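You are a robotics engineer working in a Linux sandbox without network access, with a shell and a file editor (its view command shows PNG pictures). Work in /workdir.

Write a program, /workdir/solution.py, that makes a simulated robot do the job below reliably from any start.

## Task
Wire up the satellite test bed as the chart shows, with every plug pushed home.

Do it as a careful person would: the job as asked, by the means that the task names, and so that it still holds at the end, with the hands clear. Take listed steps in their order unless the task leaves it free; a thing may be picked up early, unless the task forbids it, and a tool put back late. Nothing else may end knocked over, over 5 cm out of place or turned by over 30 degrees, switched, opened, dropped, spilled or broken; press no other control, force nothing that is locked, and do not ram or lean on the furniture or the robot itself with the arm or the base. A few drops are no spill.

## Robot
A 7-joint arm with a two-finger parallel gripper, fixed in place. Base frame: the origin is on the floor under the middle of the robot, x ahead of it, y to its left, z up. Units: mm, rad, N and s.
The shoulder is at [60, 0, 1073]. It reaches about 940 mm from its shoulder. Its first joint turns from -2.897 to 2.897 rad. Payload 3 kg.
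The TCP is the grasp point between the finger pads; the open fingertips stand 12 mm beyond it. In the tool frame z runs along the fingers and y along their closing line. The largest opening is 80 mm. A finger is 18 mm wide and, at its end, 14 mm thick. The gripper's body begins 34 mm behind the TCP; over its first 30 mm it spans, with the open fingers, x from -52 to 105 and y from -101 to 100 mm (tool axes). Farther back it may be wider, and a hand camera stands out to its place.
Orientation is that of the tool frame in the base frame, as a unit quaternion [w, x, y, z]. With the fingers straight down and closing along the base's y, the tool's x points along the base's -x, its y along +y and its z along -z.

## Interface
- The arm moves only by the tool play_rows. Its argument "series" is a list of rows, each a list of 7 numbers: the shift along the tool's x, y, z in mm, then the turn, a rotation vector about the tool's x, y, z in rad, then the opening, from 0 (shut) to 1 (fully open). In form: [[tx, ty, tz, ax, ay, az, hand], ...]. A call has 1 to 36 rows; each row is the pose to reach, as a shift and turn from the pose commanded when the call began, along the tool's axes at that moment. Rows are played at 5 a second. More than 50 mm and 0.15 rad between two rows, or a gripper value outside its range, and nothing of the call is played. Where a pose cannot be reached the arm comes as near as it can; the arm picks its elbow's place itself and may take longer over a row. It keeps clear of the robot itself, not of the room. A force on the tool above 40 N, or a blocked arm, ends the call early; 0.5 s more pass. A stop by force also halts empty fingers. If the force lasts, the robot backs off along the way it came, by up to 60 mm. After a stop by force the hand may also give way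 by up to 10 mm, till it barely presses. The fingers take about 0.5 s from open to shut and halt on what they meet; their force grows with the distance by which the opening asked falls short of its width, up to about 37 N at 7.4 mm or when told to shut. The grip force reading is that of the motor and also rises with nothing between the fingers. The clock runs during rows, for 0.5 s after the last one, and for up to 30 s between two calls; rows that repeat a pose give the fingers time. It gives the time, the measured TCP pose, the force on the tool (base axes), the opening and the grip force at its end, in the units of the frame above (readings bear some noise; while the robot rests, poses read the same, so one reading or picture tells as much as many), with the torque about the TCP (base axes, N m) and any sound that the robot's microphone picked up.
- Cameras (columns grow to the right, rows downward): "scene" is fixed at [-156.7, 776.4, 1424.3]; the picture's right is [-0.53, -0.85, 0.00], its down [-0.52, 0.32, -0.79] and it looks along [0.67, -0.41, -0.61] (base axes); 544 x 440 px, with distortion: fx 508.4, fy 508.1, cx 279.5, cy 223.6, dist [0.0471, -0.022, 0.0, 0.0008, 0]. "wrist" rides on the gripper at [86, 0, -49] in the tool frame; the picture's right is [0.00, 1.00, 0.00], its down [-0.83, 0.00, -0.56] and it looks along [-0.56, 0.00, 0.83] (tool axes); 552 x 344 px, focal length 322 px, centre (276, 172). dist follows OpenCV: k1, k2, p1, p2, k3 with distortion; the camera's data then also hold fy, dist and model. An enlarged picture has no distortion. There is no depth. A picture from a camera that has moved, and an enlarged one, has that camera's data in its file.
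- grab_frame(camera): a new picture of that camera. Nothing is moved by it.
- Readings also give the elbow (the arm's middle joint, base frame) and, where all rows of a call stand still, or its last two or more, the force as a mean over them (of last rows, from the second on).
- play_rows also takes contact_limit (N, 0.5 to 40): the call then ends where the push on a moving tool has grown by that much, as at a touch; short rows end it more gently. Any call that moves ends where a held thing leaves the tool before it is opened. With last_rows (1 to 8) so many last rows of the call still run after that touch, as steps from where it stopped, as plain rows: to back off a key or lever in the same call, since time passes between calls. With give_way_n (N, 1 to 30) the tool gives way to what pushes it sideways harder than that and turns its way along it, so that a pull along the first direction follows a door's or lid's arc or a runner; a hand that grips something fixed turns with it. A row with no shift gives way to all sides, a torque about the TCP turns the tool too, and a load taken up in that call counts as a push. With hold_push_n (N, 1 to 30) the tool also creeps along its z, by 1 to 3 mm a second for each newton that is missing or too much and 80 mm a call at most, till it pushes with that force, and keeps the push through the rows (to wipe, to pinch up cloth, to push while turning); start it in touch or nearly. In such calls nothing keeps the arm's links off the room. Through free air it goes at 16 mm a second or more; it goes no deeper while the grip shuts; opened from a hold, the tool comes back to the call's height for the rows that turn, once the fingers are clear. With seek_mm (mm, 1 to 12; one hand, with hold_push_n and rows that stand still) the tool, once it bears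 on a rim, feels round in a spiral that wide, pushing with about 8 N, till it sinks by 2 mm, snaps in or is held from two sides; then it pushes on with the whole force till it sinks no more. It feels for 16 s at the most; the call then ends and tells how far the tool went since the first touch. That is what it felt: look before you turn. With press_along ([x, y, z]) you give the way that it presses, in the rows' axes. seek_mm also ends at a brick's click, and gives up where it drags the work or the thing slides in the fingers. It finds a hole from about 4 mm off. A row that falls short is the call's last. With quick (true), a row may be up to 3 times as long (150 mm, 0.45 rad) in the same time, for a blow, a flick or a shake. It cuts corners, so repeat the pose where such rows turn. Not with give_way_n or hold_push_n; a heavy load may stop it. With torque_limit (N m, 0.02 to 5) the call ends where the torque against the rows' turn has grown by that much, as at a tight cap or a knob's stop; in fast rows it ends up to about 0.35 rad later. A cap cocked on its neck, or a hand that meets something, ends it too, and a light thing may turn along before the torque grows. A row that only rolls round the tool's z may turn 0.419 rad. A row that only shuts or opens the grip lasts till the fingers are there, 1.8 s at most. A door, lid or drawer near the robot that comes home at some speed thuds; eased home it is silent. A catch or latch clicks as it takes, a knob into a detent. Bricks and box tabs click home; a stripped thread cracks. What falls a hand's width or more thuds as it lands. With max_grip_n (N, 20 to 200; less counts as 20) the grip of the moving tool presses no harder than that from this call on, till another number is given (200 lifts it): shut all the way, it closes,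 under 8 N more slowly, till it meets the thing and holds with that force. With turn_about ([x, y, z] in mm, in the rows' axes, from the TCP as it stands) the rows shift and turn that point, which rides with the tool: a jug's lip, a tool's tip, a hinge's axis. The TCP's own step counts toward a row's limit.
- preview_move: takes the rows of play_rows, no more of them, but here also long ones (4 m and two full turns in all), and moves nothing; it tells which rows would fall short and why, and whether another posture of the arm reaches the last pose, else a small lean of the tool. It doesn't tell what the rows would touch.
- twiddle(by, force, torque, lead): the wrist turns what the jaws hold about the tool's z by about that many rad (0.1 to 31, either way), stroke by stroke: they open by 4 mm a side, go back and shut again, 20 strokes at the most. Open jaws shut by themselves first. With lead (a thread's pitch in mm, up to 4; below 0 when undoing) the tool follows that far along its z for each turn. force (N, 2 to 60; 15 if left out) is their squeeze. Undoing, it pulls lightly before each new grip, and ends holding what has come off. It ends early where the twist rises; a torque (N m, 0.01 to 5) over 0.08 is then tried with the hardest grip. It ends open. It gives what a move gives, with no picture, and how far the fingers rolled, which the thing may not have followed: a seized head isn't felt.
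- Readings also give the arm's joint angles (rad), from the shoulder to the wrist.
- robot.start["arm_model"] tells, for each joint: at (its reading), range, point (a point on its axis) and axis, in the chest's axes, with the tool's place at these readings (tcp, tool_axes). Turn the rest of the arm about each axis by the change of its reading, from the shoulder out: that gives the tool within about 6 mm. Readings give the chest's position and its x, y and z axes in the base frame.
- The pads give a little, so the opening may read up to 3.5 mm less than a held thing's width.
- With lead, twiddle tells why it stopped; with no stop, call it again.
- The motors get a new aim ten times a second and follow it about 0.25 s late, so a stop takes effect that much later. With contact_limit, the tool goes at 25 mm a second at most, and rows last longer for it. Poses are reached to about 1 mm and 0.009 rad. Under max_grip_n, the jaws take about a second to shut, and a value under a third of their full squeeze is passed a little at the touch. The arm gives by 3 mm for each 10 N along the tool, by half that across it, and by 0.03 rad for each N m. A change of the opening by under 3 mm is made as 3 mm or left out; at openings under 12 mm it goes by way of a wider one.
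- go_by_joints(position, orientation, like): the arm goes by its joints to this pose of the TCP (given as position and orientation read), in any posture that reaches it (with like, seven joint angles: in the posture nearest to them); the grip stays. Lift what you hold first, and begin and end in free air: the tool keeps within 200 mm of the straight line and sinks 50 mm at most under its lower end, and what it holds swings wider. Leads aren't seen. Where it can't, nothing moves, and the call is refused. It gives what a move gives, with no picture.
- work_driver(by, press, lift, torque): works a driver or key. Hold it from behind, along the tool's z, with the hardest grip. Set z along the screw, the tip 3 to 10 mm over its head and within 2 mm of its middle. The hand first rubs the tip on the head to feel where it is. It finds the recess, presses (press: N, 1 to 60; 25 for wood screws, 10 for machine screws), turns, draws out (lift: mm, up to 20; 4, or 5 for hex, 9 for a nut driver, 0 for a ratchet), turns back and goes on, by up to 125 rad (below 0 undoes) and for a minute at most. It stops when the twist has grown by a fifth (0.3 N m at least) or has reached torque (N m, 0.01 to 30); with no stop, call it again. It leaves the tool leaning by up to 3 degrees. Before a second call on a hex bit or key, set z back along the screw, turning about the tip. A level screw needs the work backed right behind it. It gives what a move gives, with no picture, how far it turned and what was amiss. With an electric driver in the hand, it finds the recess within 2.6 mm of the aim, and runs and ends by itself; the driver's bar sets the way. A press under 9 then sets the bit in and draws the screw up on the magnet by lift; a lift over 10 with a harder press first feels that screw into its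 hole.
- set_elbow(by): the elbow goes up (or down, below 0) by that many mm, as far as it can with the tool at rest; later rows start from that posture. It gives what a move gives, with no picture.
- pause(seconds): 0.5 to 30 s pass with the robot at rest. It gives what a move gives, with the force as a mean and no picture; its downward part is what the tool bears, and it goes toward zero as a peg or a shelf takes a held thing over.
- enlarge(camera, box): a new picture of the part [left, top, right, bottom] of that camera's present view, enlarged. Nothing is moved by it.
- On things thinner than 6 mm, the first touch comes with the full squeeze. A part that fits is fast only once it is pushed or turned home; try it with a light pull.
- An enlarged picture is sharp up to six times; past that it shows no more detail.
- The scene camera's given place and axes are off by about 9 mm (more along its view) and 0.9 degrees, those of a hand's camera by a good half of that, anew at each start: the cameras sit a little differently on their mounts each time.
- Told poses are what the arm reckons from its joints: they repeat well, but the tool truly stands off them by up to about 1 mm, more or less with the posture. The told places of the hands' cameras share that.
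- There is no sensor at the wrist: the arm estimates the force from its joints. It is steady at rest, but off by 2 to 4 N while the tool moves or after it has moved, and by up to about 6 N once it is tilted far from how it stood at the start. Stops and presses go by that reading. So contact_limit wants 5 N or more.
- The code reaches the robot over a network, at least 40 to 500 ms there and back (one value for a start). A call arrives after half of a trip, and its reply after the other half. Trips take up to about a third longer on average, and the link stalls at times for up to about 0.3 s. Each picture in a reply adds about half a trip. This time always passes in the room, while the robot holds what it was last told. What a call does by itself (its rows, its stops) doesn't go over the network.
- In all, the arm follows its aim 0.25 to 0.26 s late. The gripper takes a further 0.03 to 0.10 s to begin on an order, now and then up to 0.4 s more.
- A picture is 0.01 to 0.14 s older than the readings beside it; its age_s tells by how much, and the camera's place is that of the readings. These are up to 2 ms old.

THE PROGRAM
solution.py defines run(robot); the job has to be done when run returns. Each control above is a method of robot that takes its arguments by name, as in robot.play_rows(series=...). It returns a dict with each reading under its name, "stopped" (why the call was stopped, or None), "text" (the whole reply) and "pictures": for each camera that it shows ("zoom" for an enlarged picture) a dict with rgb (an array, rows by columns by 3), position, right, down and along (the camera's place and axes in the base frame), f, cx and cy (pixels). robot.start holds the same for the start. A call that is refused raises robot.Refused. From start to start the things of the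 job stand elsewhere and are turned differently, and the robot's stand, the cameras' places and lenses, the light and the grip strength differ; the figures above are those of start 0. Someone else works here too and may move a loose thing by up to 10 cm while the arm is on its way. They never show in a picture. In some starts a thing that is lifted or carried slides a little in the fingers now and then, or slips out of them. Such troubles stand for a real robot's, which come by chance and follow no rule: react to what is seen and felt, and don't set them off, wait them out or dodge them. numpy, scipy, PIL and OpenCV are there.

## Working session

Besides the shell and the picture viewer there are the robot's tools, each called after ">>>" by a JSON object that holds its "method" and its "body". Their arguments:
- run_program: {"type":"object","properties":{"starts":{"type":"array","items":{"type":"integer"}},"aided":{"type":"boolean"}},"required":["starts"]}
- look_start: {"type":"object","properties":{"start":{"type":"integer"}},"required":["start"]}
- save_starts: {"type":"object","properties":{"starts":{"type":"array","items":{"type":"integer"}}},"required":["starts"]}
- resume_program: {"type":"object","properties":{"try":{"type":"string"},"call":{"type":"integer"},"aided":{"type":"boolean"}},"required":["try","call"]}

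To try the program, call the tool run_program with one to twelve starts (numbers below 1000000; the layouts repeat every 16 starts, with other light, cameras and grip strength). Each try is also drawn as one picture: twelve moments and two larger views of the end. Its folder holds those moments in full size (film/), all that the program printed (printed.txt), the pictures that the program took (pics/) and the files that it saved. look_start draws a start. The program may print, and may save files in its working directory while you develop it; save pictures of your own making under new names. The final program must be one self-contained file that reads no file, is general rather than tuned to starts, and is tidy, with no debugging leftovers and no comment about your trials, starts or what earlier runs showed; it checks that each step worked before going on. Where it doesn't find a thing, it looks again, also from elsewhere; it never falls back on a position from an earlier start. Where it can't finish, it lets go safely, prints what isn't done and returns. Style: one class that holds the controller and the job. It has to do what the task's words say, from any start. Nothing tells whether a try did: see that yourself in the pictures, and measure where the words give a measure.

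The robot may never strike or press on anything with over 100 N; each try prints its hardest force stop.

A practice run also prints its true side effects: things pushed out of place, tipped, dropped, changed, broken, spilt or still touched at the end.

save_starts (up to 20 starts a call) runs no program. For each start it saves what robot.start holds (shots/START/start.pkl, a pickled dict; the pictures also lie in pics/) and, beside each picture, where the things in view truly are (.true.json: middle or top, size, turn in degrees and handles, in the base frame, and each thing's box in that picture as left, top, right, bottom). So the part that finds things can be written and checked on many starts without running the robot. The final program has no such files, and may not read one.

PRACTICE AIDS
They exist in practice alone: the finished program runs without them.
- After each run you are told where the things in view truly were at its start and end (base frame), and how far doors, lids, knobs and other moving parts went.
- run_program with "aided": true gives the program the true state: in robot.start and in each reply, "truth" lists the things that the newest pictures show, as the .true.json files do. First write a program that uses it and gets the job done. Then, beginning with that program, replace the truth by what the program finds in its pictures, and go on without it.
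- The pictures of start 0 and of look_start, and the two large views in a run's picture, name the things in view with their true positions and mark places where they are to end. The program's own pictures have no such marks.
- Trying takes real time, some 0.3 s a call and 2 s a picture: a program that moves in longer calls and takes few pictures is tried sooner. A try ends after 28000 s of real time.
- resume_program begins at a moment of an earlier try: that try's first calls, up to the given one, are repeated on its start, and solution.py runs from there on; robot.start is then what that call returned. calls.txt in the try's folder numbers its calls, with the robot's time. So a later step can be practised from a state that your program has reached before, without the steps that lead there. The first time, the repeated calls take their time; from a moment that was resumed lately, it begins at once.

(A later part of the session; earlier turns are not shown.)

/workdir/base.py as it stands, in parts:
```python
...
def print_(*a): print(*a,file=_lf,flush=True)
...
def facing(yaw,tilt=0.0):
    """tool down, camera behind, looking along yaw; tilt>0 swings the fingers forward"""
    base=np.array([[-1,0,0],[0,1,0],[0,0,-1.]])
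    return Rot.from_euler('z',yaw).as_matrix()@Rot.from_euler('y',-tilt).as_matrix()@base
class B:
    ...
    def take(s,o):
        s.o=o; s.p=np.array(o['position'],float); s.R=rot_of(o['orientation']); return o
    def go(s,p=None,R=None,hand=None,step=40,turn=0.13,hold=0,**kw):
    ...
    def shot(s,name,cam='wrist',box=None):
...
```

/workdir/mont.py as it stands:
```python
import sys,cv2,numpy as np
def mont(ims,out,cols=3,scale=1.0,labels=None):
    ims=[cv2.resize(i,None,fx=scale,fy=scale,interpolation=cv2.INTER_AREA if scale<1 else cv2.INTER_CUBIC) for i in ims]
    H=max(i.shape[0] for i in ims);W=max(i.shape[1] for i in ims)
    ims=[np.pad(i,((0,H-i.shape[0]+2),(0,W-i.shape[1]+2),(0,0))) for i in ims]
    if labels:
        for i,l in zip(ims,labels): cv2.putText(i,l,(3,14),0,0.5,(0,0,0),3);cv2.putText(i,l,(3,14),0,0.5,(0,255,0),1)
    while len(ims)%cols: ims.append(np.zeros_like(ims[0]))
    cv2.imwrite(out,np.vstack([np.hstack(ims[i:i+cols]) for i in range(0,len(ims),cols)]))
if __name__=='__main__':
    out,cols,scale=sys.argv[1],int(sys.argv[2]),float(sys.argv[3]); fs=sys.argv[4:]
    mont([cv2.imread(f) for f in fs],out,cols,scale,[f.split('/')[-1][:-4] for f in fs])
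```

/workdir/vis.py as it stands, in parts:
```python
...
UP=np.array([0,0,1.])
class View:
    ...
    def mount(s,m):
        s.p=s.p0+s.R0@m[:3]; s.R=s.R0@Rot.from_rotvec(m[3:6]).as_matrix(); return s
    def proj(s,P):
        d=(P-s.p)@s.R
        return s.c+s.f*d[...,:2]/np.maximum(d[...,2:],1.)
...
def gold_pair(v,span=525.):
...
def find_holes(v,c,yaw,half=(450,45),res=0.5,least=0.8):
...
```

View /workdir/v/a.png

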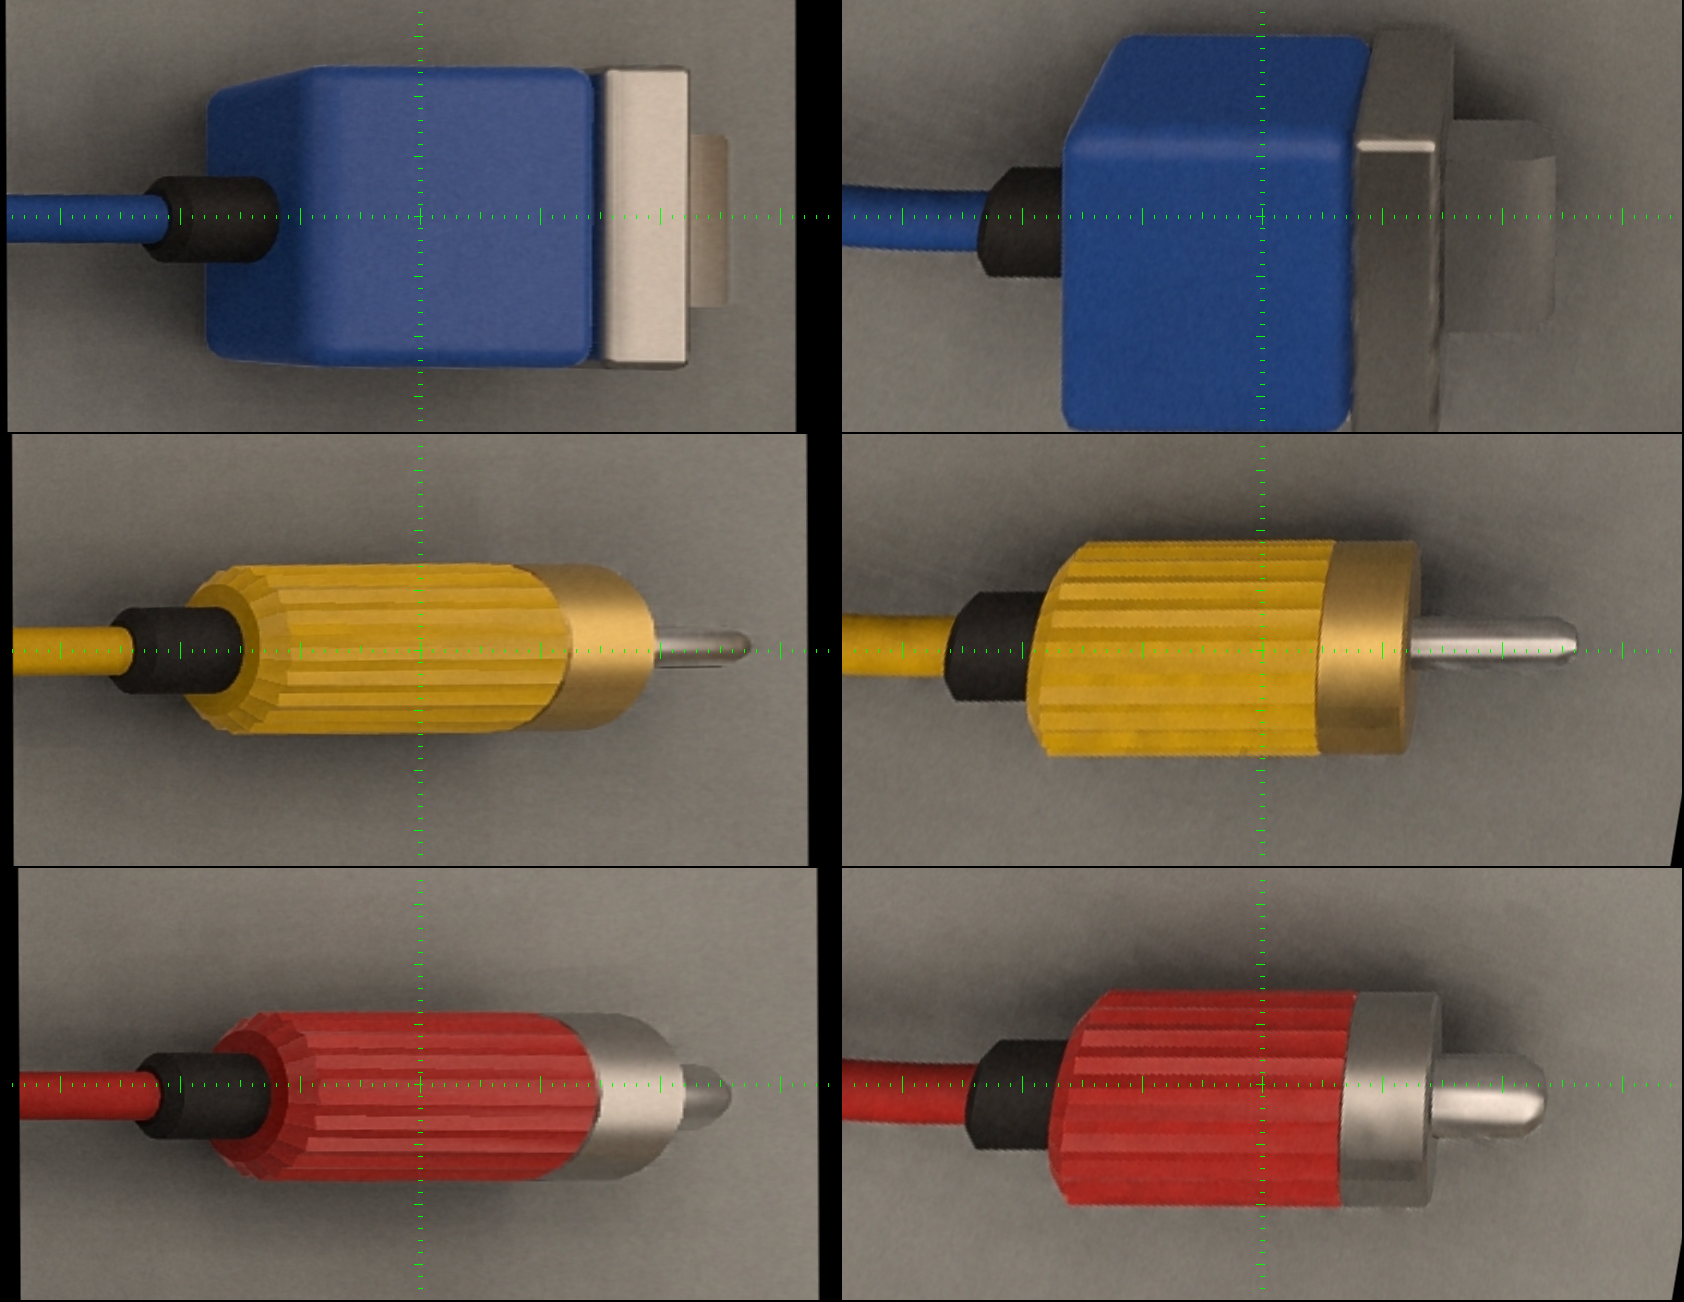

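```bash
cd /workdir; cat >> vis.py <<'EOF'
SS=np.cumsum([0,75,50,50,85,50,50,85,50,50,80,50.]); SS-=SS[-1]/2
KK='yellow yellow blue red red red red blue red blue red blue'.split()
def match_row(H):
    if len(H)<3: return []
    s=np.array([h[4] for h in H]); same=np.array([[ (h[0]=='blue')==(k=='blue') for k in KK] for h in H])
    best=(0,[])
    for scale in np.arange(0.75,1.3,0.01):
        for off in np.arange(-120,120,2.):
            d=np.where(same,abs(s[:,None]-off-scale*SS),99.); e=d.min(1)
            sc=np.maximum(0,1-(e/12)**2).sum()-abs(off)/400
            if sc>best[0]: best=(sc,[(j,H[i][2]) for i,j in enumerate(d.argmin(1)) if e[i]<10])
    return best[1]
def adjust(seen,m,c,yaw):
    x0=np.r_[m,c,yaw]
    def res(x):
        P=x[6:9]+SS[:,None]*np.array([np.sin(x[9]),-np.cos(x[9]),0])
        return np.concatenate([(v.mount(x[:6]).proj(P[[j for j,_ in M]])-np.array([u for _,u in M])).ravel() for v,M in seen]+[x[:3]/25,x[3:6]/0.04])
    r=least_squares(res,x0,x_scale=np.r_[1,1,1,[.01]*3,1,1,1,.01])
    r=least_squares(res,r.x,loss='soft_l1',f_scale=0.3,x_scale=np.r_[1,1,1,[.01]*3,1,1,1,.01])
    return r.x[:6],r.x[6:9],r.x[9],r.fun[:-6]
EOF
cat base.py vis.py > solution.py; cat >> solution.py <<'EOF'
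def run(robot):
    b=B(robot)
    _,c,yaw,_=gold_pair(View(robot.start['pictures']['scene']))
    n=np.array([np.cos(yaw),np.sin(yaw),0]); l=np.array([-n[1],n[0],0]); Z=UP
    c=c-n*20+l*50; m=np.zeros(6); seen=[]
    for k,(a,dist,dyaw,tilt) in enumerate([(0,400,0,0.2),(230,230,0.5,0.3),(200,210,-0.3,0.1),(50,200,0,-0.05),(0,200,0,0.45),(-200,210,0.3,0.2),(-230,230,-0.5,0.3)]):
        R=facing(yaw+dyaw,tilt)
        b.go(c+l*a-R@(np.array([85.3,0,-48.8])+dist*np.array([-0.562,0,0.827])),R,hold=2); b.shot(f's{k}')
        v=View(b.log[-1]['pic']).mount(m); M=match_row(find_holes(v,c,yaw,half=(480,90)))
        if M: seen.append((v,M))
        m,c,yaw,f=adjust(seen,m,c,yaw)
        n=np.array([np.cos(yaw),np.sin(yaw),0]); l=np.array([-n[1],n[0],0])
        print_(len(M),m,c,yaw,f.std())
    print(c,'%.2f %.2f'%(np.degrees(yaw),f.std()))
    b.log[0]['cal']=(m,c,yaw)
    b.go(c-n*170+Z*230,facing(yaw,0.65),hold=2); b.shot('chart')
    for k,a in enumerate([-300,0,300]):
        b.go(c+l*a-n*180+Z*240,facing(yaw,-0.4),hold=2); b.shot(f'top{k}')
EOF
```

```text
(no output)
```

>>> {"method": "run_program", "body": {"starts": [1,3,4,6,7,8,10,12,13,15], "aided": true}}

```text
start 1: the program ran to its end; ended at 34 s after 22 calls; force stops 0; side effects: none; picture: runs/005_start1/film.png
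truly, at the start (base frame, mm): yellow coax lead middle [248.0, 579.0, 743.0]; yellow coax plug middle [328.0, 673.0, 747.0], turned -54.0 degrees; yellow coax plug middle [363.0, 625.0, 747.0], turned -54.0 degrees; red power lead middle [146.0, 654.0, 743.0]; red power plug middle [236.0, 735.0, 747.0], turned -63.0 degrees; red power plug middle [264.0, 681.0, 747.0], turned -63.0 degrees; red power lead middle [512.0, 339.0, 743.0]; red power plug middle [545.0, 456.0, 747.0], turned -30.0 degrees; red power plug middle [597.0, 426.0, 747.0], turned -30.0 degrees; red power lead middle [564.0, 235.0, 744.0]; red power plug middle [592.0, 353.0, 747.0], turned -27.0 degrees; red power plug middle [644.0, 326.0, 747.0], turned -28.0 degrees; blue data lead middle [329.0, 419.0, 743.0]; blue data plug middle [404.0, 515.0, 747.0], turned -52.0 degrees; blue data plug middle [440.0, 467.0, 747.0], turned -52.0 degrees; blue data lead middle [634.0, 175.0, 744.0]
truly, at the end (base frame, mm): yellow coax lead middle [248.0, 579.0, 743.0]; yellow coax plug middle [328.0, 673.0, 747.0], turned -54.0 degrees; yellow coax plug middle [363.0, 625.0, 747.0], turned -54.0 degrees; red power lead middle [146.0, 654.0, 743.0]; red power plug middle [236.0, 735.0, 747.0], turned -63.0 degrees; red power plug middle [264.0, 681.0, 747.0], turned -63.0 degrees; red power lead middle [512.0, 339.0, 743.0]; red power plug middle [545.0, 456.0, 747.0], turned -30.0 degrees; red power plug middle [597.0, 426.0, 747.0], turned -30.0 degrees; red power lead middle [564.0, 235.0, 744.0]; red power plug middle [592.0, 353.0, 747.0], turned -27.0 degrees; red power plug middle [644.0, 326.0, 747.0], turned -28.0 degrees; blue data lead middle [329.0, 419.0, 743.0]; blue data plug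 middle [404.0, 515.0, 747.0], turned -52.0 degrees; blue data plug middle [440.0, 467.0, 747.0], turned -52.0 degrees; blue data lead middle [634.0, 175.0, 744.0]
[538.82 542.63 770.19] 44.98 0.17

start 3: the program ran to its end; ended at 31 s after 22 calls; force stops 0; side effects: none; picture: runs/005_start3/film.png
truly, at the start (base frame, mm): yellow coax lead middle [601.0, 19.0, 748.0]; yellow coax plug middle [692.0, 101.0, 747.0], turned -63.0 degrees; yellow coax plug middle [719.0, 48.0, 747.0], turned -63.0 degrees; red power lead middle [514.0, 252.0, 743.0]; red power plug middle [635.0, 249.0, 747.0], turned -106.0 degrees; red power plug middle [618.0, 191.0, 747.0], turned -106.0 degrees; red power lead middle [619.0, -196.0, 743.0]; red power plug middle [735.0, -164.0, 747.0], turned -88.0 degrees; red power plug middle [737.0, -224.0, 747.0], turned -89.0 degrees; red power lead middle [504.0, -246.0, 744.0]; red power plug middle [624.0, -267.0, 747.0], turned -113.0 degrees; red power plug middle [601.0, -313.0, 747.0], turned -112.0 degrees; blue data lead middle [534.0, 2.0, 743.0]; blue data plug middle [655.0, -5.0, 747.0], turned -108.0 degrees; blue data plug middle [636.0, -62.0, 747.0], turned -108.0 degrees; blue data lead middle [466.0, -412.0, 741.0]
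truly, at the end (base frame, mm): yellow coax lead middle [601.0, 19.0, 748.0]; yellow coax plug middle [692.0, 101.0, 747.0], turned -63.0 degrees; yellow coax plug middle [719.0, 48.0, 747.0], turned -63.0 degrees; red power lead middle [514.0, 252.0, 743.0]; red power plug middle [635.0, 249.0, 747.0], turned -106.0 degrees; red power plug middle [618.0, 191.0, 747.0], turned -106.0 degrees; red power lead middle [619.0, -196.0, 743.0]; red power plug middle [735.0, -164.0, 747.0], turned -88.0 degrees; red power plug middle [737.0, -224.0, 747.0], turned -89.0 degrees; red power lead middle [504.0, -246.0, 744.0]; red power plug middle [624.0, -267.0, 747.0], turned -113.0 degrees; red power plug middle [601.0, -313.0, 747.0], turned -112.0 degrees; blue data lead middle [534.0, 2.0, 743.0]; blue data plug middle [655.0, -5.0, 747.0], turned -108.0 degrees; blue data plug middle [636.0, -62.0, 747.0], turned -108.0 degrees; blue data lead middle [466.0, -412.0, 741.0]
[765.07 -95.59 770.07] 0.11 0.32

start 4: the program ran to its end; ended at 28 s after 22 calls; force stops 0; side effects: none; picture: runs/005_start4/film.png
truly, at the start (base frame, mm): yellow coax lead middle [519.0, 113.0, 744.0]; yellow coax plug middle [650.0, 142.0, 747.0], turned -87.0 degrees; yellow coax plug middle [628.0, 78.0, 747.0], turned -92.0 degrees; red power lead middle [615.0, 157.0, 743.0]; red power plug middle [734.0, 132.0, 747.0], turned -115.0 degrees; red power plug middle [707.0, 78.0, 747.0], turned -113.0 degrees; red power lead middle [609.0, -104.0, 745.0]; red power plug middle [728.0, -163.0, 747.0], turned -120.0 degrees; red power plug middle [675.0, -185.0, 747.0], turned -124.0 degrees; red power lead middle [613.0, -284.0, 743.0]; red power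 plug middle [734.0, -276.0, 747.0], turned -100.0 degrees; red power plug middle [723.0, -335.0, 747.0], turned -100.0 degrees; blue data lead middle [607.0, -60.0, 743.0]; blue data plug middle [698.0, 19.0, 747.0], turned -65.0 degrees; blue data plug middle [724.0, -35.0, 747.0], turned -65.0 degrees; blue data lead middle [588.0, -464.0, 743.0]
truly, at the end (base frame, mm): yellow coax lead middle [519.0, 113.0, 744.0]; yellow coax plug middle [650.0, 142.0, 747.0], turned -87.0 degrees; yellow coax plug middle [628.0, 78.0, 747.0], turned -92.0 degrees; red power lead middle [615.0, 157.0, 743.0]; red power plug middle [734.0, 132.0, 747.0], turned -115.0 degrees; red power plug middle [707.0, 78.0, 747.0], turned -113.0 degrees; red power lead middle [609.0, -104.0, 745.0]; red power plug middle [728.0, -163.0, 747.0], turned -120.0 degrees; red power plug middle [675.0, -185.0, 747.0], turned -124.0 degrees; red power lead middle [613.0, -284.0, 743.0]; red power plug middle [734.0, -276.0, 747.0], turned -100.0 degrees; red power plug middle [723.0, -335.0, 747.0], turned -100.0 degrees; blue data lead middle [607.0, -60.0, 743.0]; blue data plug middle [698.0, 19.0, 747.0], turned -65.0 degrees; blue data plug middle [724.0, -35.0, 747.0], turned -65.0 degrees; blue data lead middle [588.0, -464.0, 743.0]
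[764.52 -96.64 769.4 ] 0.04 0.16

start 6: the program ran to its end; ended at 33 s after 22 calls; force stops 0; side effects: none; picture: runs/005_start6/film.png
truly, at the start (base frame, mm): yellow coax lead middle [414.0, 458.0, 743.0]; yellow coax plug middle [428.0, 578.0, 747.0], turned -21.0 degrees; yellow coax plug middle [483.0, 562.0, 747.0], turned -23.0 degrees; red power lead middle [248.0, 466.0, 743.0]; red power plug middle [328.0, 558.0, 747.0], turned -55.0 degrees; red power plug middle [362.0, 509.0, 747.0], turned -55.0 degrees; red power lead middle [493.0, 235.0, 743.0]; red power plug middle [552.0, 330.0, 747.0], turned -45.0 degrees; red power plug middle [598.0, 309.0, 747.0], turned -48.0 degrees; red power lead middle [598.0, 201.0, 743.0]; red power plug middle [689.0, 282.0, 747.0], turned -63.0 degrees; red power plug middle [716.0, 228.0, 747.0], turned -63.0 degrees; blue data lead middle [471.0, 359.0, 743.0]; blue data plug middle [521.0, 460.0, 747.0], turned -39.0 degrees; blue data plug middle [572.0, 436.0, 747.0], turned -50.0 degrees; blue data lead middle [655.0, 37.0, 743.0]
truly, at the end (base frame, mm): yellow coax lead middle [414.0, 458.0, 743.0]; yellow coax plug middle [428.0, 578.0, 747.0], turned -21.0 degrees; yellow coax plug middle [483.0, 562.0, 747.0], turned -23.0 degrees; red power lead middle [248.0, 466.0, 743.0]; red power plug middle [328.0, 558.0, 747.0], turned -55.0 degrees; red power plug middle [362.0, 509.0, 747.0], turned -55.0 degrees; red power lead middle [493.0, 235.0, 743.0]; red power lead middle [598.0, 201.0, 743.0]; blue data lead middle [471.0, 359.0, 743.0]; blue data plug middle [521.0, 460.0, 747.0], turned -39.0 degrees; blue data plug middle [572.0, 436.0, 747.0], turned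 -50.0 degrees; blue data lead middle [655.0, 37.0, 743.0]
[608.69 470.53 767.97] 45.01 0.27

start 7: the program ran to its end; ended at 30 s after 22 calls; force stops 0; side effects: none; picture: runs/005_start7/film.png
truly, at the start (base frame, mm): yellow coax lead middle [207.0, 482.0, 743.0]; yellow coax plug middle [289.0, 574.0, 747.0], turned -56.0 degrees; yellow coax plug middle [323.0, 525.0, 747.0], turned -56.0 degrees; red power lead middle [108.0, 700.0, 743.0]; red power plug middle [219.0, 747.0, 747.0], turned -81.0 degrees; red power plug middle [228.0, 688.0, 747.0], turned -81.0 degrees; red power lead middle [523.0, 322.0, 743.0]; red power plug middle [529.0, 443.0, 747.0], turned -17.0 degrees; red power plug middle [587.0, 425.0, 747.0], turned -17.0 degrees; red power lead middle [549.0, 185.0, 743.0]; red power plug middle [553.0, 306.0, 747.0], turned -16.0 degrees; red power plug middle [611.0, 289.0, 747.0], turned -16.0 degrees; blue data lead middle [366.0, 533.0, 743.0]; blue data plug middle [388.0, 658.0, 747.0], turned -57.0 degrees; blue data plug middle [420.0, 607.0, 747.0], turned -57.0 degrees; blue data lead middle [603.0, 226.0, 747.0]
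truly, at the end (base frame, mm): yellow coax lead middle [207.0, 482.0, 743.0]; yellow coax plug middle [289.0, 574.0, 747.0], turned -56.0 degrees; yellow coax plug middle [323.0, 525.0, 747.0], turned -56.0 degrees; red power lead middle [108.0, 700.0, 743.0]; red power plug middle [219.0, 747.0, 747.0], turned -81.0 degrees; red power plug middle [228.0, 688.0, 747.0], turned -81.0 degrees; red power lead middle [523.0, 322.0, 743.0]; red power plug middle [529.0, 443.0, 747.0], turned -17.0 degrees; red power plug middle [587.0, 425.0, 747.0], turned -17.0 degrees; red power lead middle [549.0, 185.0, 743.0]; red power plug middle [553.0, 306.0, 747.0], turned -16.0 degrees; red power plug middle [611.0, 289.0, 747.0], turned -16.0 degrees; blue data lead middle [366.0, 533.0, 743.0]; blue data plug middle [388.0, 658.0, 747.0], turned -57.0 degrees; blue data plug middle [420.0, 607.0, 747.0], turned -57.0 degrees; blue data lead middle [603.0, 226.0, 747.0]
[538.56 543.28 769.92] 45.05 0.22

start 8: the program ran to its end; ended at 35 s after 22 calls; force stops 0; side effects: none; picture: runs/005_start8/film.png
truly, at the start (base frame, mm): yellow coax lead middle [270.0, 596.0, 743.0]; yellow coax plug middle [364.0, 676.0, 747.0], turned -64.0 degrees; yellow coax plug middle [390.0, 623.0, 747.0], turned -64.0 degrees; red power lead middle [160.0, 598.0, 744.0]; red power plug middle [208.0, 711.0, 747.0], turned -35.0 degrees; red power plug middle [249.0, 675.0, 747.0], turned -35.0 degrees; red power lead middle [531.0, 348.0, 744.0]; red power plug middle [562.0, 465.0, 747.0], turned -29.0 degrees; red power plug middle [613.0, 436.0, 747.0], turned -29.0 degrees; red power lead middle [521.0, 282.0, 743.0]; red power plug middle [607.0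, 367.0, 747.0], turned -60.0 degrees; red power plug middle [637.0, 315.0, 747.0], turned -60.0 degrees; blue data lead middle [366.0, 407.0, 743.0]; blue data plug middle [402.0, 523.0, 747.0], turned -32.0 degrees; blue data plug middle [453.0, 491.0, 747.0], turned -32.0 degrees; blue data lead middle [586.0, 145.0, 743.0]
truly, at the end (base frame, mm): yellow coax lead middle [270.0, 596.0, 743.0]; yellow coax plug middle [364.0, 676.0, 747.0], turned -64.0 degrees; yellow coax plug middle [390.0, 623.0, 747.0], turned -64.0 degrees; red power lead middle [160.0, 598.0, 744.0]; red power plug middle [208.0, 711.0, 747.0], turned -35.0 degrees; red power plug middle [249.0, 675.0, 747.0], turned -35.0 degrees; red power lead middle [531.0, 348.0, 744.0]; red power plug middle [562.0, 465.0, 747.0], turned -29.0 degrees; red power plug middle [613.0, 436.0, 747.0], turned -29.0 degrees; red power lead middle [521.0, 282.0, 743.0]; red power plug middle [607.0, 367.0, 747.0], turned -60.0 degrees; red power plug middle [637.0, 315.0, 747.0], turned -60.0 degrees; blue data lead middle [366.0, 407.0, 743.0]; blue data plug middle [402.0, 523.0, 747.0], turned -32.0 degrees; blue data plug middle [453.0, 491.0, 747.0], turned -32.0 degrees; blue data lead middle [586.0, 145.0, 743.0]
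[538.65 542.07 769.2 ] 45.00 0.12

start 10: the program ran to its end; ended at 31 s after 22 calls; force stops 0; side effects: none; picture: runs/005_start10/film.png
truly, at the start (base frame, mm): yellow coax lead middle [116.0, 497.0, 744.0]; yellow coax plug middle [181.0, 602.0, 747.0], turned -46.0 degrees; yellow coax plug middle [223.0, 559.0, 747.0], turned -47.0 degrees; red power lead middle [111.0, 600.0, 743.0]; red power plug middle [131.0, 719.0, 747.0], turned -23.0 degrees; red power plug middle [186.0, 695.0, 747.0], turned -23.0 degrees; red power lead middle [328.0, 380.0, 743.0]; red power plug middle [423.0, 461.0, 747.0], turned -70.0 degrees; red power plug middle [443.0, 405.0, 747.0], turned -70.0 degrees; red power lead middle [392.0, 161.0, 743.0]; red power plug middle [414.0, 280.0, 747.0], turned -25.0 degrees; red power plug middle [468.0, 255.0, 747.0], turned -25.0 degrees; blue data lead middle [213.0, 419.0, 743.0]; blue data plug middle [307.0, 494.0, 747.0], turned -66.0 degrees; blue data plug middle [332.0, 439.0, 747.0], turned -66.0 degrees; blue data lead middle [547.0, 146.0, 743.0]
truly, at the end (base frame, mm): yellow coax lead middle [116.0, 497.0, 744.0]; yellow coax plug middle [181.0, 602.0, 747.0], turned -46.0 degrees; yellow coax plug middle [223.0, 559.0, 747.0], turned -47.0 degrees; red power lead middle [111.0, 600.0, 743.0]; red power plug middle [131.0, 719.0, 747.0], turned -23.0 degrees; red power plug middle [186.0, 695.0, 747.0], turned -23.0 degrees; red power lead middle [328.0, 380.0, 743.0]; red power plug middle [423.0, 461.0, 747.0], turned -70.0 degrees; red power lead middle [392.0, 161.0, 743.0]; red power plug middle [414.0, 280.0, 747.0], turned -25.0 degrees; blue data lead middle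 [213.0, 419.0, 743.0]; blue data plug middle [307.0, 494.0, 747.0], turned -66.0 degrees; blue data plug middle [332.0, 439.0, 747.0], turned -66.0 degrees; blue data lead middle [547.0, 146.0, 743.0]
[433.45 506.29 770.09] 44.95 0.25

start 12: the program ran to its end; ended at 42 s after 22 calls; force stops 0; side effects: none; picture: runs/005_start12/film.png
truly, at the start (base frame, mm): yellow coax lead middle [423.0, 447.0, 743.0]; yellow coax plug middle [433.0, 571.0, 747.0], turned -19.0 degrees; yellow coax plug middle [490.0, 551.0, 747.0], turned -19.0 degrees; red power lead middle [255.0, 643.0, 743.0]; red power plug middle [364.0, 695.0, 747.0], turned -79.0 degrees; red power plug middle [375.0, 636.0, 747.0], turned -79.0 degrees; red power lead middle [594.0, 247.0, 743.0]; red power plug middle [641.0, 358.0, 747.0], turned -37.0 degrees; red power plug middle [688.0, 322.0, 747.0], turned -37.0 degrees; red power lead middle [720.0, 154.0, 748.0]; red power plug middle [758.0, 270.0, 747.0], turned -35.0 degrees; red power plug middle [807.0, 235.0, 747.0], turned -35.0 degrees; blue data lead middle [468.0, 288.0, 743.0]; blue data plug middle [491.0, 406.0, 747.0], turned -25.0 degrees; blue data plug middle [546.0, 381.0, 747.0], turned -25.0 degrees; blue data lead middle [673.0, 55.0, 743.0]
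truly, at the end (base frame, mm): yellow coax lead middle [423.0, 447.0, 743.0]; yellow coax plug middle [433.0, 571.0, 747.0], turned -19.0 degrees; yellow coax plug middle [490.0, 551.0, 747.0], turned -19.0 degrees; red power lead middle [255.0, 643.0, 743.0]; red power plug middle [364.0, 695.0, 747.0], turned -79.0 degrees; red power plug middle [375.0, 636.0, 747.0], turned -79.0 degrees; red power lead middle [594.0, 247.0, 743.0]; red power plug middle [641.0, 358.0, 747.0], turned -37.0 degrees; red power plug middle [688.0, 322.0, 747.0], turned -37.0 degrees; red power lead middle [720.0, 154.0, 748.0]; red power plug middle [758.0, 270.0, 747.0], turned -35.0 degrees; red power plug middle [807.0, 235.0, 747.0], turned -35.0 degrees; blue data lead middle [468.0, 288.0, 743.0]; blue data plug middle [491.0, 406.0, 747.0], turned -25.0 degrees; blue data plug middle [546.0, 381.0, 747.0], turned -25.0 degrees; blue data lead middle [673.0, 55.0, 743.0]
[644.65 436.61 769.6 ] 45.05 0.13

start 13: the program ran to its end; ended at 39 s after 22 calls; force stops 0; side effects: none; picture: runs/005_start13/film.png
truly, at the start (base frame, mm): yellow coax lead middle [339.0, 398.0, 743.0]; yellow coax plug middle [412.0, 498.0, 747.0], turned -50.0 degrees; yellow coax plug middle [450.0, 452.0, 747.0], turned -50.0 degrees; red power lead middle [259.0, 518.0, 743.0]; red power plug middle [342.0, 607.0, 747.0], turned -57.0 degrees; red power plug middle [374.0, 557.0, 747.0], turned -57.0 degrees; red power lead middle [490.0, 179.0, 743.0]; red power plug middle [537.0, 293.0, 747.0], turned -36.0 degrees; red power plug middle [585.0, 254.0, 747.0], turned -38.0 degrees; red power lead middle [477.0, 93.0, 741.0]; red power plug middle [524.0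, 202.0, 747.0], turned -40.0 degrees; red power plug middle [572.0, 168.0, 747.0], turned -37.0 degrees; blue data lead middle [509.0, 286.0, 744.0]; blue data plug middle [597.0, 368.0, 747.0], turned -60.0 degrees; blue data plug middle [626.0, 315.0, 747.0], turned -60.0 degrees; blue data lead middle [691.0, -42.0, 743.0]
truly, at the end (base frame, mm): yellow coax lead middle [339.0, 398.0, 743.0]; yellow coax plug middle [412.0, 498.0, 747.0], turned -50.0 degrees; yellow coax plug middle [450.0, 452.0, 747.0], turned -50.0 degrees; red power lead middle [259.0, 518.0, 743.0]; red power plug middle [342.0, 607.0, 747.0], turned -57.0 degrees; red power plug middle [374.0, 557.0, 747.0], turned -57.0 degrees; red power lead middle [490.0, 179.0, 743.0]; red power plug middle [537.0, 293.0, 747.0], turned -36.0 degrees; red power plug middle [585.0, 254.0, 747.0], turned -38.0 degrees; red power lead middle [477.0, 93.0, 741.0]; red power plug middle [524.0, 202.0, 747.0], turned -40.0 degrees; red power plug middle [572.0, 168.0, 747.0], turned -37.0 degrees; blue data lead middle [509.0, 286.0, 744.0]; blue data plug middle [597.0, 368.0, 747.0], turned -60.0 degrees; blue data plug middle [626.0, 315.0, 747.0], turned -60.0 degrees; blue data lead middle [691.0, -42.0, 743.0]
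[610.55 401.81 771.16] 45.00 0.29

start 15: the program ran to its end; ended at 33 s after 22 calls; force stops 0; side effects: none; picture: runs/005_start15/film.png
truly, at the start (base frame, mm): yellow coax lead middle [299.0, 435.0, 744.0]; yellow coax plug middle [309.0, 559.0, 747.0], turned -18.0 degrees; yellow coax plug middle [365.0, 539.0, 747.0], turned -19.0 degrees; red power lead middle [132.0, 577.0, 743.0]; red power plug middle [219.0, 661.0, 747.0], turned -60.0 degrees; red power plug middle [249.0, 609.0, 747.0], turned -60.0 degrees; red power lead middle [485.0, 314.0, 743.0]; red power plug middle [554.0, 414.0, 747.0], turned -49.0 degrees; red power plug middle [593.0, 369.0, 747.0], turned -49.0 degrees; red power lead middle [578.0, 240.0, 743.0]; red power plug middle [667.0, 322.0, 747.0], turned -62.0 degrees; red power plug middle [695.0, 269.0, 747.0], turned -62.0 degrees; blue data lead middle [340.0, 538.0, 743.0]; blue data plug middle [442.0, 604.0, 747.0], turned -72.0 degrees; blue data plug middle [461.0, 547.0, 747.0], turned -72.0 degrees; blue data lead middle [656.0, 78.0, 743.0]
truly, at the end (base frame, mm): yellow coax lead middle [299.0, 435.0, 744.0]; yellow coax plug middle [309.0, 559.0, 747.0], turned -18.0 degrees; yellow coax plug middle [365.0, 539.0, 747.0], turned -19.0 degrees; red power lead middle [132.0, 577.0, 743.0]; red power plug middle [219.0, 661.0, 747.0], turned -60.0 degrees; red power plug middle [249.0, 609.0, 747.0], turned -60.0 degrees; red power lead middle [485.0, 314.0, 743.0]; red power plug middle [554.0, 414.0, 747.0], turned -49.0 degrees; red power plug middle [593.0, 369.0, 747.0], turned -49.0 degrees; red power lead middle [578.0, 240.0, 743.0]; red power plug middle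 [667.0, 322.0, 747.0], turned -62.0 degrees; red power plug middle [695.0, 269.0, 747.0], turned -62.0 degrees; blue data lead middle [340.0, 538.0, 743.0]; blue data plug middle [442.0, 604.0, 747.0], turned -72.0 degrees; blue data plug middle [461.0, 547.0, 747.0], turned -72.0 degrees; blue data lead middle [656.0, 78.0, 743.0]
[574.8  506.97 769.81] 45.01 0.17
```

```bash
cd /workdir; cat > kin.py <<'EOF'
from base import *
from scipy.optimize import minimize, least_squares
d=pickle.load(open('shots/0/start.pkl','rb')); M=d['arm_model']; chest=np.array(d['chest position'])
at=np.array(M['at']); pt=np.array(M['point']); ax=np.array(M['axis']); ax/=np.linalg.norm(ax,axis=1)[:,None]; rg=np.array(M['range'])
def fk(q):
    R=np.eye(3); t=np.zeros(3)
    Rs=Rot.from_rotvec(ax*(q-at)[:,None]).as_matrix()
    for i in range(7):
        t=t+R@(pt[i]-Rs[i]@pt[i]); R=R@Rs[i]
    return chest+t+R@np.array(M['tcp']), R@np.array(M['tool_axes']).T
def ik(p,R):
    q0=np.array([np.arctan2(p[1],p[0]-60),0.9,0,1.2,0,0.8,0])
    def res(q):
        a,B=fk(q); return np.r_[a-p,300*Rot.from_matrix(B@R.T).as_rotvec(),q[2]*3]
    r=least_squares(res,q0,bounds=(rg[:,0],rg[:,1])); return r.x,np.linalg.norm(r.fun[:6])
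if __name__=='__main__':
  for p,yaw in [((882,168,776),.785),((235,815,776),.785),((742.5,-454,776),0),((807,235,754),.96),((192,805,754),.49),((852,72,754),.58)]:
    for tilt in [0,0.15,0.25,0.35,0.45]:
        q,e=ik(np.array(p,float),facing(yaw,tilt)); print(p,tilt,q,'%.1f'%e)
EOF
python3 kin.py
```

```text
(882, 168, 776) 0 [ 0.2   1.44 -0.    0.47  0.    1.18 -0.58] 31.1
(882, 168, 776) 0.15 [ 0.17  1.46  0.07  0.47  0.02  1.07 -0.62] 12.0
(882, 168, 776) 0.25 [ 0.17  1.47  0.01  0.47  0.15  1.   -0.68] 0.2
(882, 168, 776) 0.35 [ 0.18  1.3   0.    0.83  0.29  0.75 -0.8 ] 0.0
(882, 168, 776) 0.45 [ 0.18  1.24  0.    0.95  0.44  0.62 -0.93] 0.0
(235, 815, 776) 0 [ 1.36  1.44 -0.    0.47  0.    1.18  0.57] 26.6
(235, 815, 776) 0.15 [ 1.39  1.46 -0.07  0.47 -0.02  1.08  0.61] 7.3
(235, 815, 776) 0.25 [ 1.38  1.34 -0.    0.71 -0.18  0.89  0.7 ] 0.0
(235, 815, 776) 0.35 [ 1.38  1.25 -0.    0.9  -0.3   0.71  0.8 ] 0.0
(235, 815, 776) 0.45 [ 1.38  1.21 -0.    1.01 -0.46  0.59  0.94] 0.0
(742.5, -454, 776) 0 [-0.59  1.44 -0.    0.47  0.    1.21 -0.59] 15.0
(742.5, -454, 776) 0.15 [-0.6   1.33  0.    0.71  0.1   0.98 -0.65] 0.0
(742.5, -454, 776) 0.25 [-0.61  1.23  0.    0.92  0.2   0.79 -0.73] 0.0
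(742.5, -454, 776) 0.35 [-0.61  1.18  0.    1.05  0.33  0.65 -0.84] 0.0
(742.5, -454, 776) 0.45 [-0.61  1.15  0.    1.13  0.5   0.54 -0.99] 0.0
(807, 235, 754) 0 [ 0.3   1.25  0.    0.88  0.    1.01 -0.66] 0.0
(807, 235, 754) 0.15 [ 0.29  1.15  0.    1.11  0.13  0.77 -0.76] 0.0
(807, 235, 754) 0.25 [ 0.29  1.11  0.    1.21  0.26  0.65 -0.87] 0.0
(807, 235, 754) 0.35 [ 0.29  1.09  0.    1.28  0.43  0.54 -1.01] 0.0
(807, 235, 754) 0.45 [ 0.29  1.07  0.    1.32  0.64  0.47 -1.2 ] 0.0
(192, 805, 754) 0 [ 1.41  1.47 -0.    0.47  0.    1.18  0.92] 14.3
(192, 805, 754) 0.15 [ 1.44  1.49 -0.03  0.47 -0.11  1.1   0.99] 0.6
(192, 805, 754) 0.25 [ 1.44  1.33 -0.    0.77 -0.26  0.91  1.1 ] 0.0
(192, 805, 754) 0.35 [ 1.45  1.28 -0.    0.89 -0.4   0.81  1.21] 0.0
(192, 805, 754) 0.45 [ 1.46  1.25 -0.    0.96 -0.56  0.74  1.35] 0.0
(852, 72, 754) 0 [ 0.09  1.37  0.    0.66  0.    1.11 -0.49] 0.0
(852, 72, 754) 0.15 [ 0.08  1.2   0.    1.02  0.1   0.8  -0.57] 0.0
(852, 72, 754) 0.25 [ 0.08  1.15  0.    1.14  0.2   0.64 -0.65] 0.0
(852, 72, 754) 0.35 [ 0.08  1.12  0.    1.23  0.34  0.51 -0.78] 0.0
(852, 72, 754) 0.45 [ 0.09  1.1   0.    1.29  0.55  0.4  -0.96] 0.0
```

```bash
cd /workdir; cat base.py vis.py > solution.py; cat >> solution.py <<'EOF'
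def run(robot):
    b=B(robot)
    c=np.array([610.49,401.6,771.4]); yaw=np.radians(45.02); tz=c[2]-30
    n=np.array([np.cos(yaw),np.sin(yaw),0]); rt=np.array([n[1],-n[0],0]); Z=UP
    B_=np.array([rt,n,Z])
    sv=View(robot.start['pictures']['scene'])
    def zoom(name,P,w=45):
        u=sv.proj(P); b.shot(name,'scene',[u[0]-w,u[1]-w*.81,u[0]+w,u[1]+w*.81])
    def fine(p,R):
        for i in range(4):
            if np.linalg.norm(b.p-p)<0.25: break
            b.go(p,R,hold=1)
    def job(name,x,y,yw,kind,j,tilt=0.3,off=(0,0)):
        print_('=====',name)
        L={'r':10,'y':14,'b':9}[kind]; W=24 if kind=='b' else 14
        yw=np.radians(yw+90); a=np.array([np.cos(yw),np.sin(yw),0])
        g=np.array([x,y,tz+7])-a*L/2
        R=facing(yw,tilt); h=12*np.cos(tilt)+9*np.sin(tilt)+1.0-7
        t=g+Z*h-a*h*np.tan(tilt)
        b.go(t+Z*70,R,hand=(W+10)/80); b.go(t+Z*20,R); fine(t+Z*20,R); b.go(t,R,step=10); fine(t,R)
        b.shot(name+'0')
        rel=b.R.T@(g-b.p); rel[1]=0
        b.go(hand=0); b.shot(name+'1'); zoom(name+'1s',b.p)
        b.go(b.p+Z*45,step=20)
        R=facing(yaw,tilt); S=c+rt*SS[j]; home=S-n*19-R@rel
        pre=home-n*(L+4)+rt*off[0]+Z*off[1]
        b.go(pre-n*20+Z*20,R,step=25); b.shot(name+'2'); b.go(pre,R,step=10); fine(pre,R)
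        b.shot(name+'3'); zoom(name+'3s',b.p)
        f0=np.array(b.o['ft_force'])
        for k in range(14):
            o=b.take(robot.play_rows(series=[list(R.T@n*2)+[0,0,0,0.]]))
            F=B_@(np.array(o['ft_force'])-f0)
            print_('  push',B_@(b.p-home),F,o['wrist_torque'],o['stopped'],[ (k,v) for k,v in o.items() if 'sound' in k or 'hear' in k])
            if F[1]<-26: break
        b.shot(name+'4'); zoom(name+'4s',b.p)
        b.go(b.p-n*3.5); b.go(hand=(W+8)/80); b.go(b.p+Z*45-n*10,step=20); b.shot(name+'5'); b.shot(name+'5s','scene')
    job('a',299,538,-13,'r',4)
    job('b',852,72,-57,'b',11)
    job('c',819,122,-57,'b',9)
    job('d',666,285,-19,'r',8,off=(1.5,0))
    b.go(c-n*180+Z*240+rt*-150,facing(yaw,-0.4),hold=2); b.shot('top')
    P=sv.p+sv.R[:,2]*600
    for k,dy in enumerate([0,np.pi/2]):
        R=facing(np.arctan2(sv.R[1,2],sv.R[0,2])+dy,0)
        b.go(P,R); zoom(f'hand{k}',b.p+Z*40,110)
EOF
```

```text
(no output)
```

>>> {"method": "run_program", "body": {"starts": [0], "aided": true}}

```text
start 0: the program ran to its end; ended at 166 s after 176 calls; force stops 0; side effects: none; picture: runs/006_start0/film.png
truly, at the start (base frame, mm): yellow coax lead middle [314.0, 332.0, 743.0]; yellow coax plug middle [362.0, 446.0, 747.0], turned -37.0 degrees; yellow coax plug middle [409.0, 411.0, 747.0], turned -37.0 degrees; red power lead middle [244.0, 430.0, 743.0]; red power plug middle [241.0, 551.0, 747.0], turned -13.0 degrees; red power plug middle [299.0, 538.0, 747.0], turned -13.0 degrees; red power lead middle [596.0, 190.0, 744.0]; red power plug middle [609.0, 305.0, 747.0], turned -19.0 degrees; red power plug middle [666.0, 285.0, 747.0], turned -19.0 degrees; red power lead middle [534.0,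 129.0, 743.0]; red power plug middle [630.0, 203.0, 747.0], turned -67.0 degrees; red power plug middle [653.0, 148.0, 747.0], turned -67.0 degrees; blue data lead middle [457.0, 288.0, 743.0]; blue data plug middle [486.0, 405.0, 747.0], turned -28.0 degrees; blue data plug middle [539.0, 377.0, 747.0], turned -28.0 degrees; blue data lead middle [737.0, 34.0, 743.0]
truly, at the end (base frame, mm): yellow coax lead middle [314.0, 332.0, 743.0]; yellow coax plug middle [362.0, 446.0, 747.0], turned -37.0 degrees; yellow coax plug middle [409.0, 411.0, 747.0], turned -37.0 degrees; red power lead middle [374.0, 408.0, 750.0]; red power plug middle [251.0, 547.0, 747.0], turned 30.0 degrees; red power plug middle [545.0, 446.0, 770.0], turned -45.0 degrees; red power lead middle [597.0, 195.0, 747.0]; red power plug middle [708.0, 277.0, 768.0], turned -44.0 degrees; red power lead middle [534.0, 129.0, 743.0]; red power plug middle [630.0, 203.0, 747.0], turned -67.0 degrees; red power plug middle [654.0, 147.0, 747.0], turned -66.0 degrees; blue data lead middle [457.0, 288.0, 743.0]; blue data plug middle [486.0, 405.0, 747.0], turned -28.0 degrees; blue data plug middle [539.0, 377.0, 747.0], turned -28.0 degrees; blue data lead middle [724.0, 198.0, 757.0]
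```

```bash
cd /workdir/runs/006_start0; grep -v ^shot dbg.txt | sed 's/ None//; s/ real.*//; s/  */ /g' | awk 'NR<36 || /push|====/' | cut -c1-130; python3 ../../mont.py ../../v/a.png 4 0.85 my_a{0,1,2,3,4,5}.png my_b{1,2}.png my_a{1s,3s,4s,5s}.png my_b{3s,4s}.png my_d{4s,5s}.png my_top.png my_hand?.png my_d5.png
```

```text
===== a
go [297.31 530.68 826.52] err [ 1.39 -1.18 0.48] [ 0.11 0.03 -1.05] F [-1.7, 0.1, -0.2] gap 24.3 0.1 t 5.0
go [297.31 530.68 776.52] err [-0.31 0.42 -0.12] [ 0.11 0.03 -1.05] F [0.7, -0.3, -0.9] gap 24.3 0.0 t 6.2
go [297.31 530.68 776.52] err [-0.41 0.92 -0.32] [ 0.11 0.03 -1.05] F [0.1, -0.8, -0.6] gap 24.3 0.0 t 8.0
go [297.31 530.68 776.52] err [-0.81 0.12 -0.22] [-0.13 -0.16 0.5 ] F [0.5, -0.5, -0.9] gap 24.3 0.0 t 9.0
go [297.31 530.68 776.52] err [-0.21 -0.48 -0.32] [-0.13 -0.16 0.5 ] F [0.2, 0.0, -1.1] gap 24.3 0.0 t 10.0
go [297.31 530.68 776.52] err [0.09 0.02 0.18] [ 0.11 0.03 -1.05] F [-0.2, 1.1, -0.7] gap 24.3 0.1 t 11.1
go [297.31 530.68 756.52] err [-0.11 0.22 0.18] [-0.13 -0.16 0.5 ] F [0.7, 0.4, -0.2] gap 24.3 0.0 t 12.3
go [297.31 530.68 756.52] err [ 0.69 -0.38 -0.22] [-0.13 -0.16 0.5 ] F [0.3, 0.1, 0.0] gap 24.3 0.1 t 13.4
go [297.31 530.68 756.52] err [-0.21 -0.08 0.08] [-0.13 -0.16 0.5 ] F [-0.5, -0.4, -1.5] gap 24.3 0.0 t 14.5
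go [297.1 530.6 756.6] err [0. 0. 0.] [0. 0. 0.] F [-0.4, -0.1, -1.4] gap 12.7 36.9 t 15.7
go [297.1 530.6 801.6] err [0.1 0.2 0.4] [0. 0. 0.] F [-0.9, -0.8, 0.3] gap 12.7 37.2 t 17.6
go [516.34 417.03 799.6 ] err [-0.74 0.77 -0.8 ] [-6.26 -2.62 2.11] F [-0.3, -0.2, -1.2] gap 12.7 36.7 t 21.0
go [530.48 431.17 779.6 ] err [0.62 0.23 1. ] [5.74 0.21 1.82] F [-1.0, -1.3, -0.1] gap 12.7 36.7 t 22.5
go [530.48 431.17 779.6 ] err [-0.28 -0.57 -0.6 ] [-1.42 4.31 -5.65] F [-0.9, -0.5, 0.6] gap 12.7 37.0 t 23.8
go [530.48 431.17 779.6 ] err [0.72 0.43 0. ] [2.12 2.99 3.6 ] F [-0.7, -1.6, -0.9] gap 12.7 37.1 t 25.6
go [530.48 431.17 779.6 ] err [-0.38 -0.37 0.1 ] [-3.84 -4.08 4.86] F [-1.1, -0.1, -0.5] gap 12.7 37.1 t 26.6
go [530.48 431.17 779.6 ] err [ 0.12 -0.37 -0.1 ] [ 1.28 2.97 -4.74] F [0.1, -0.4, -0.4] gap 12.7 37.7 t 27.7
 push [ -0.36 -12.2 -0.1 ] [ 0.49 -0.35 -0.4 ] [0.11, 0.15, -0.09] []
 push [ 0.21 -10.08 -0.3 ] [-0.92 -0.49 -0.7 ] [-0.01, -0.09, -0.02] []
 push [-0.29 -8.45 -0.2 ] [-0. -1.84 0.3 ] [0.13, 0.04, 0.05] []
 push [-0.21 -7.25 -0.1 ] [-0.14 -4.67 1. ] [0.18, 0.09, 0.03] []
 push [-0.36 -6.12 0.1 ] [-1.77 -7.85 0.6 ] [0.11, -0.1, -0.03] []
 push [-0.35 -4.84 0. ] [ -1.84 -10.75 0.6 ] [0.01, -0.12, -0.06] []
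 push [-0.42 -2.93 0.2 ] [-1.98 -9.47 1.5 ] [-0.18, -0.05, -0.16] []
 push [-0.35 -0.74 -0.1 ] [ -0.07 -11.24 2.1 ] [0.12, -0.06, -0.12] [('heard', 'snap')]
 push [-0.35 -0.18 -0.1 ] [ 0.77 -14.78 2.1 ] [0.22, 0.02, -0.03] []
 push [-0.35 -0.18 -0.1 ] [ 0.06 -21.99 4. ] [0.24, 0.0, -0.02] []
 push [-0.35 -0.04 -0.3 ] [ 0.7 -27.58 5.4 ] [0.16, 0.05, -0.01] []
go [537.63 438.82 779.3 ] err [2.47 2.48 0. ] [ 0.75 -1.83 -0.11] F [-13.1, -13.2, 2.7] gap 12.7 37.0 t 38.9
go [540.1 441.3 779.3] err [0. 0. 0.1] [0. 0. 0.] F [-0.3, -1.6, -1.3] gap 22.7 0.1 t 40.4
go [533.03 434.23 824.4 ] err [2.77 2.07 0.2 ] [ 10.68 -15.5 1.03] F [-0.8, -0.2, -1.0] gap 22.7 0.1 t 41.8
===== b
go [846.12 68.18 826.52] err [-0.72 -0.08 -1.52] [ 2.89 9.99 -2.9 ] F [-0.3, -0.1, -0.9] gap 33.5 0.0 t 45.5
go [846.12 68.18 776.52] err [-0.22 -0.48 -0.42] [-0.41 -7.8 -2.27] F [-0.8, -0.7, 0.2] gap 33.5 0.1 t 46.5
 push [ -0. -11.45 0.3 ] [ 0.71 -0.42 0.2 ] [0.04, -0.05, -0.05] []
 push [ 0.42 -9.61 -0.2 ] [ 1.13 1.56 -0.1 ] [-0.05, 0.1, -0.08] []
 push [ 0.35 -8.41 -0.2 ] [ 1.34 -1.34 1.7 ] [0.0, 0.1, -0.09] []
 push [ 0.14 -7.35 -0.3 ] [ 1.06 -4.74 1.9 ] [0.11, -0.01, -0.05] []
 push [ 0.07 -7. -0.3 ] [-2.34 -9.26 2.6 ] [0.09, -0.04, -0.04] []
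 push [-0.28 -5.37 -0.3 ] [ -1.84 -10.61 3. ] [0.0, -0.06, 0.0] []
 push [ 0. -4.38 -0.3 ] [ -4.81 -12.73 4.8 ] [-0.06, 0.04, 0.04] []
 push [-0.14 -0.56 -0.4 ] [ -3.11 -10.32 3.1 ] [0.04, 0.03, 0.04] [('heard', 'snap')]
 push [-0.14 -0.56 -0.3 ] [ -3.47 -16.05 3.3 ] [0.07, -0.01, 0.12] []
 push [ 0.14 -0.42 -0.3 ] [ -6.09 -23.33 5.2 ] [0.15, -0.04, 0.19] []
 push [ 0.14 -0.42 -0.4 ] [ -7.08 -26.58 6.3 ] [0.15, -0.06, 0.16] []
===== c
 push [ -0.04 -10.35 -0.21] [-0. -0.57 0.7 ] [0.11, -0.02, -0.05] []
 push [-0.46 -8.94 0.09] [0.64 0.35 0.9 ] [0.02, 0.13, -0.07] []
 push [-0.82 -6.6 -0.11] [ 0.28 -0.14 0.6 ] [0.01, 0.11, 0.02] []
 push [-0.67 -4.77 -0.61] [-0.42 -0.28 0.8 ] [-0.02, -0.08, -0.1] []
 push [-0.11 -2.5 -0.41] [-0.78 -0.92 -0.3 ] [0.07, -0.26, -0.04] []
 push [-0.53 -0.38 -0.21] [ 0.99 -0.42 1.7 ] [0.06, -0.08, 0.03] []
 push [-0.03 0.96 -0.21] [-0.35 -2.33 0.9 ] [-0.05, 0.02, 0.06] []
 push [-0.11 1.03 -0.11] [-0.36 -5.59 2.2 ] [-0.13, 0.11, 0.05] []
 push [ 0.11 1.81 -0.31] [ -2.2 -11.53 3.3 ] [-0.08, 0.16, -0.03] []
 push [0.89 4.43 0.39] [-2.2 -9.97 3.5 ] [-0.22, 0.11, -0.08] []
 push [0.96 5.49 0.29] [ -1.77 -10.39 2.5 ] [-0.19, 0.12, -0.08] []
 push [ 1.1 6.05 -0.01] [ -2.41 -14.57 4.7 ] [-0.2, 0.21, 0.09] []
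 push [1.24 6.05 0.09] [ -3.26 -20.79 5. ] [-0.24, 0.22, 0.17] []
 push [1.31 6.12 0.09] [ -3.4 -24.32 6. ] [-0.21, 0.24, 0.18] []
===== d
 push [ 1.24 -11.64 -0.28] [-0.92 -0.92 -1.1 ] [0.12, -0.05, -0.02] []
 push [ 0.11 -10.23 -0.98] [-0.85 -0.28 -2.2 ] [-0.09, 0.08, -0.06] []
 push [ 0.46 -8.6 -1.28] [-4.46 -4.17 0.9 ] [0.03, -0.01, 0.02] []
 push [ 0.18 -7.61 -1.18] [-4.6 -5.44 2. ] [0.08, 0.01, 0.04] []
 push [ 0.39 -6.69 -1.18] [-4.46 -8.84 2.8 ] [0.09, 0.0, 0.07] []
 push [ 0.39 -6.13 -1.08] [ -5.31 -13.93 4.5 ] [0.04, -0.01, 0.09] []
 push [ 0.25 -5.7 -1.08] [ -5.24 -16.97 5.9 ] [0.13, 0.09, 0.19] []
 push [ 0.18 -5.49 -1.18] [ -6.09 -23.05 7.2 ] [0.1, 0.1, 0.19] []
 push [ 0.39 -5. -1.48] [ -6.94 -26.58 5.9 ] [0.01, 0.08, 0.17] []
```

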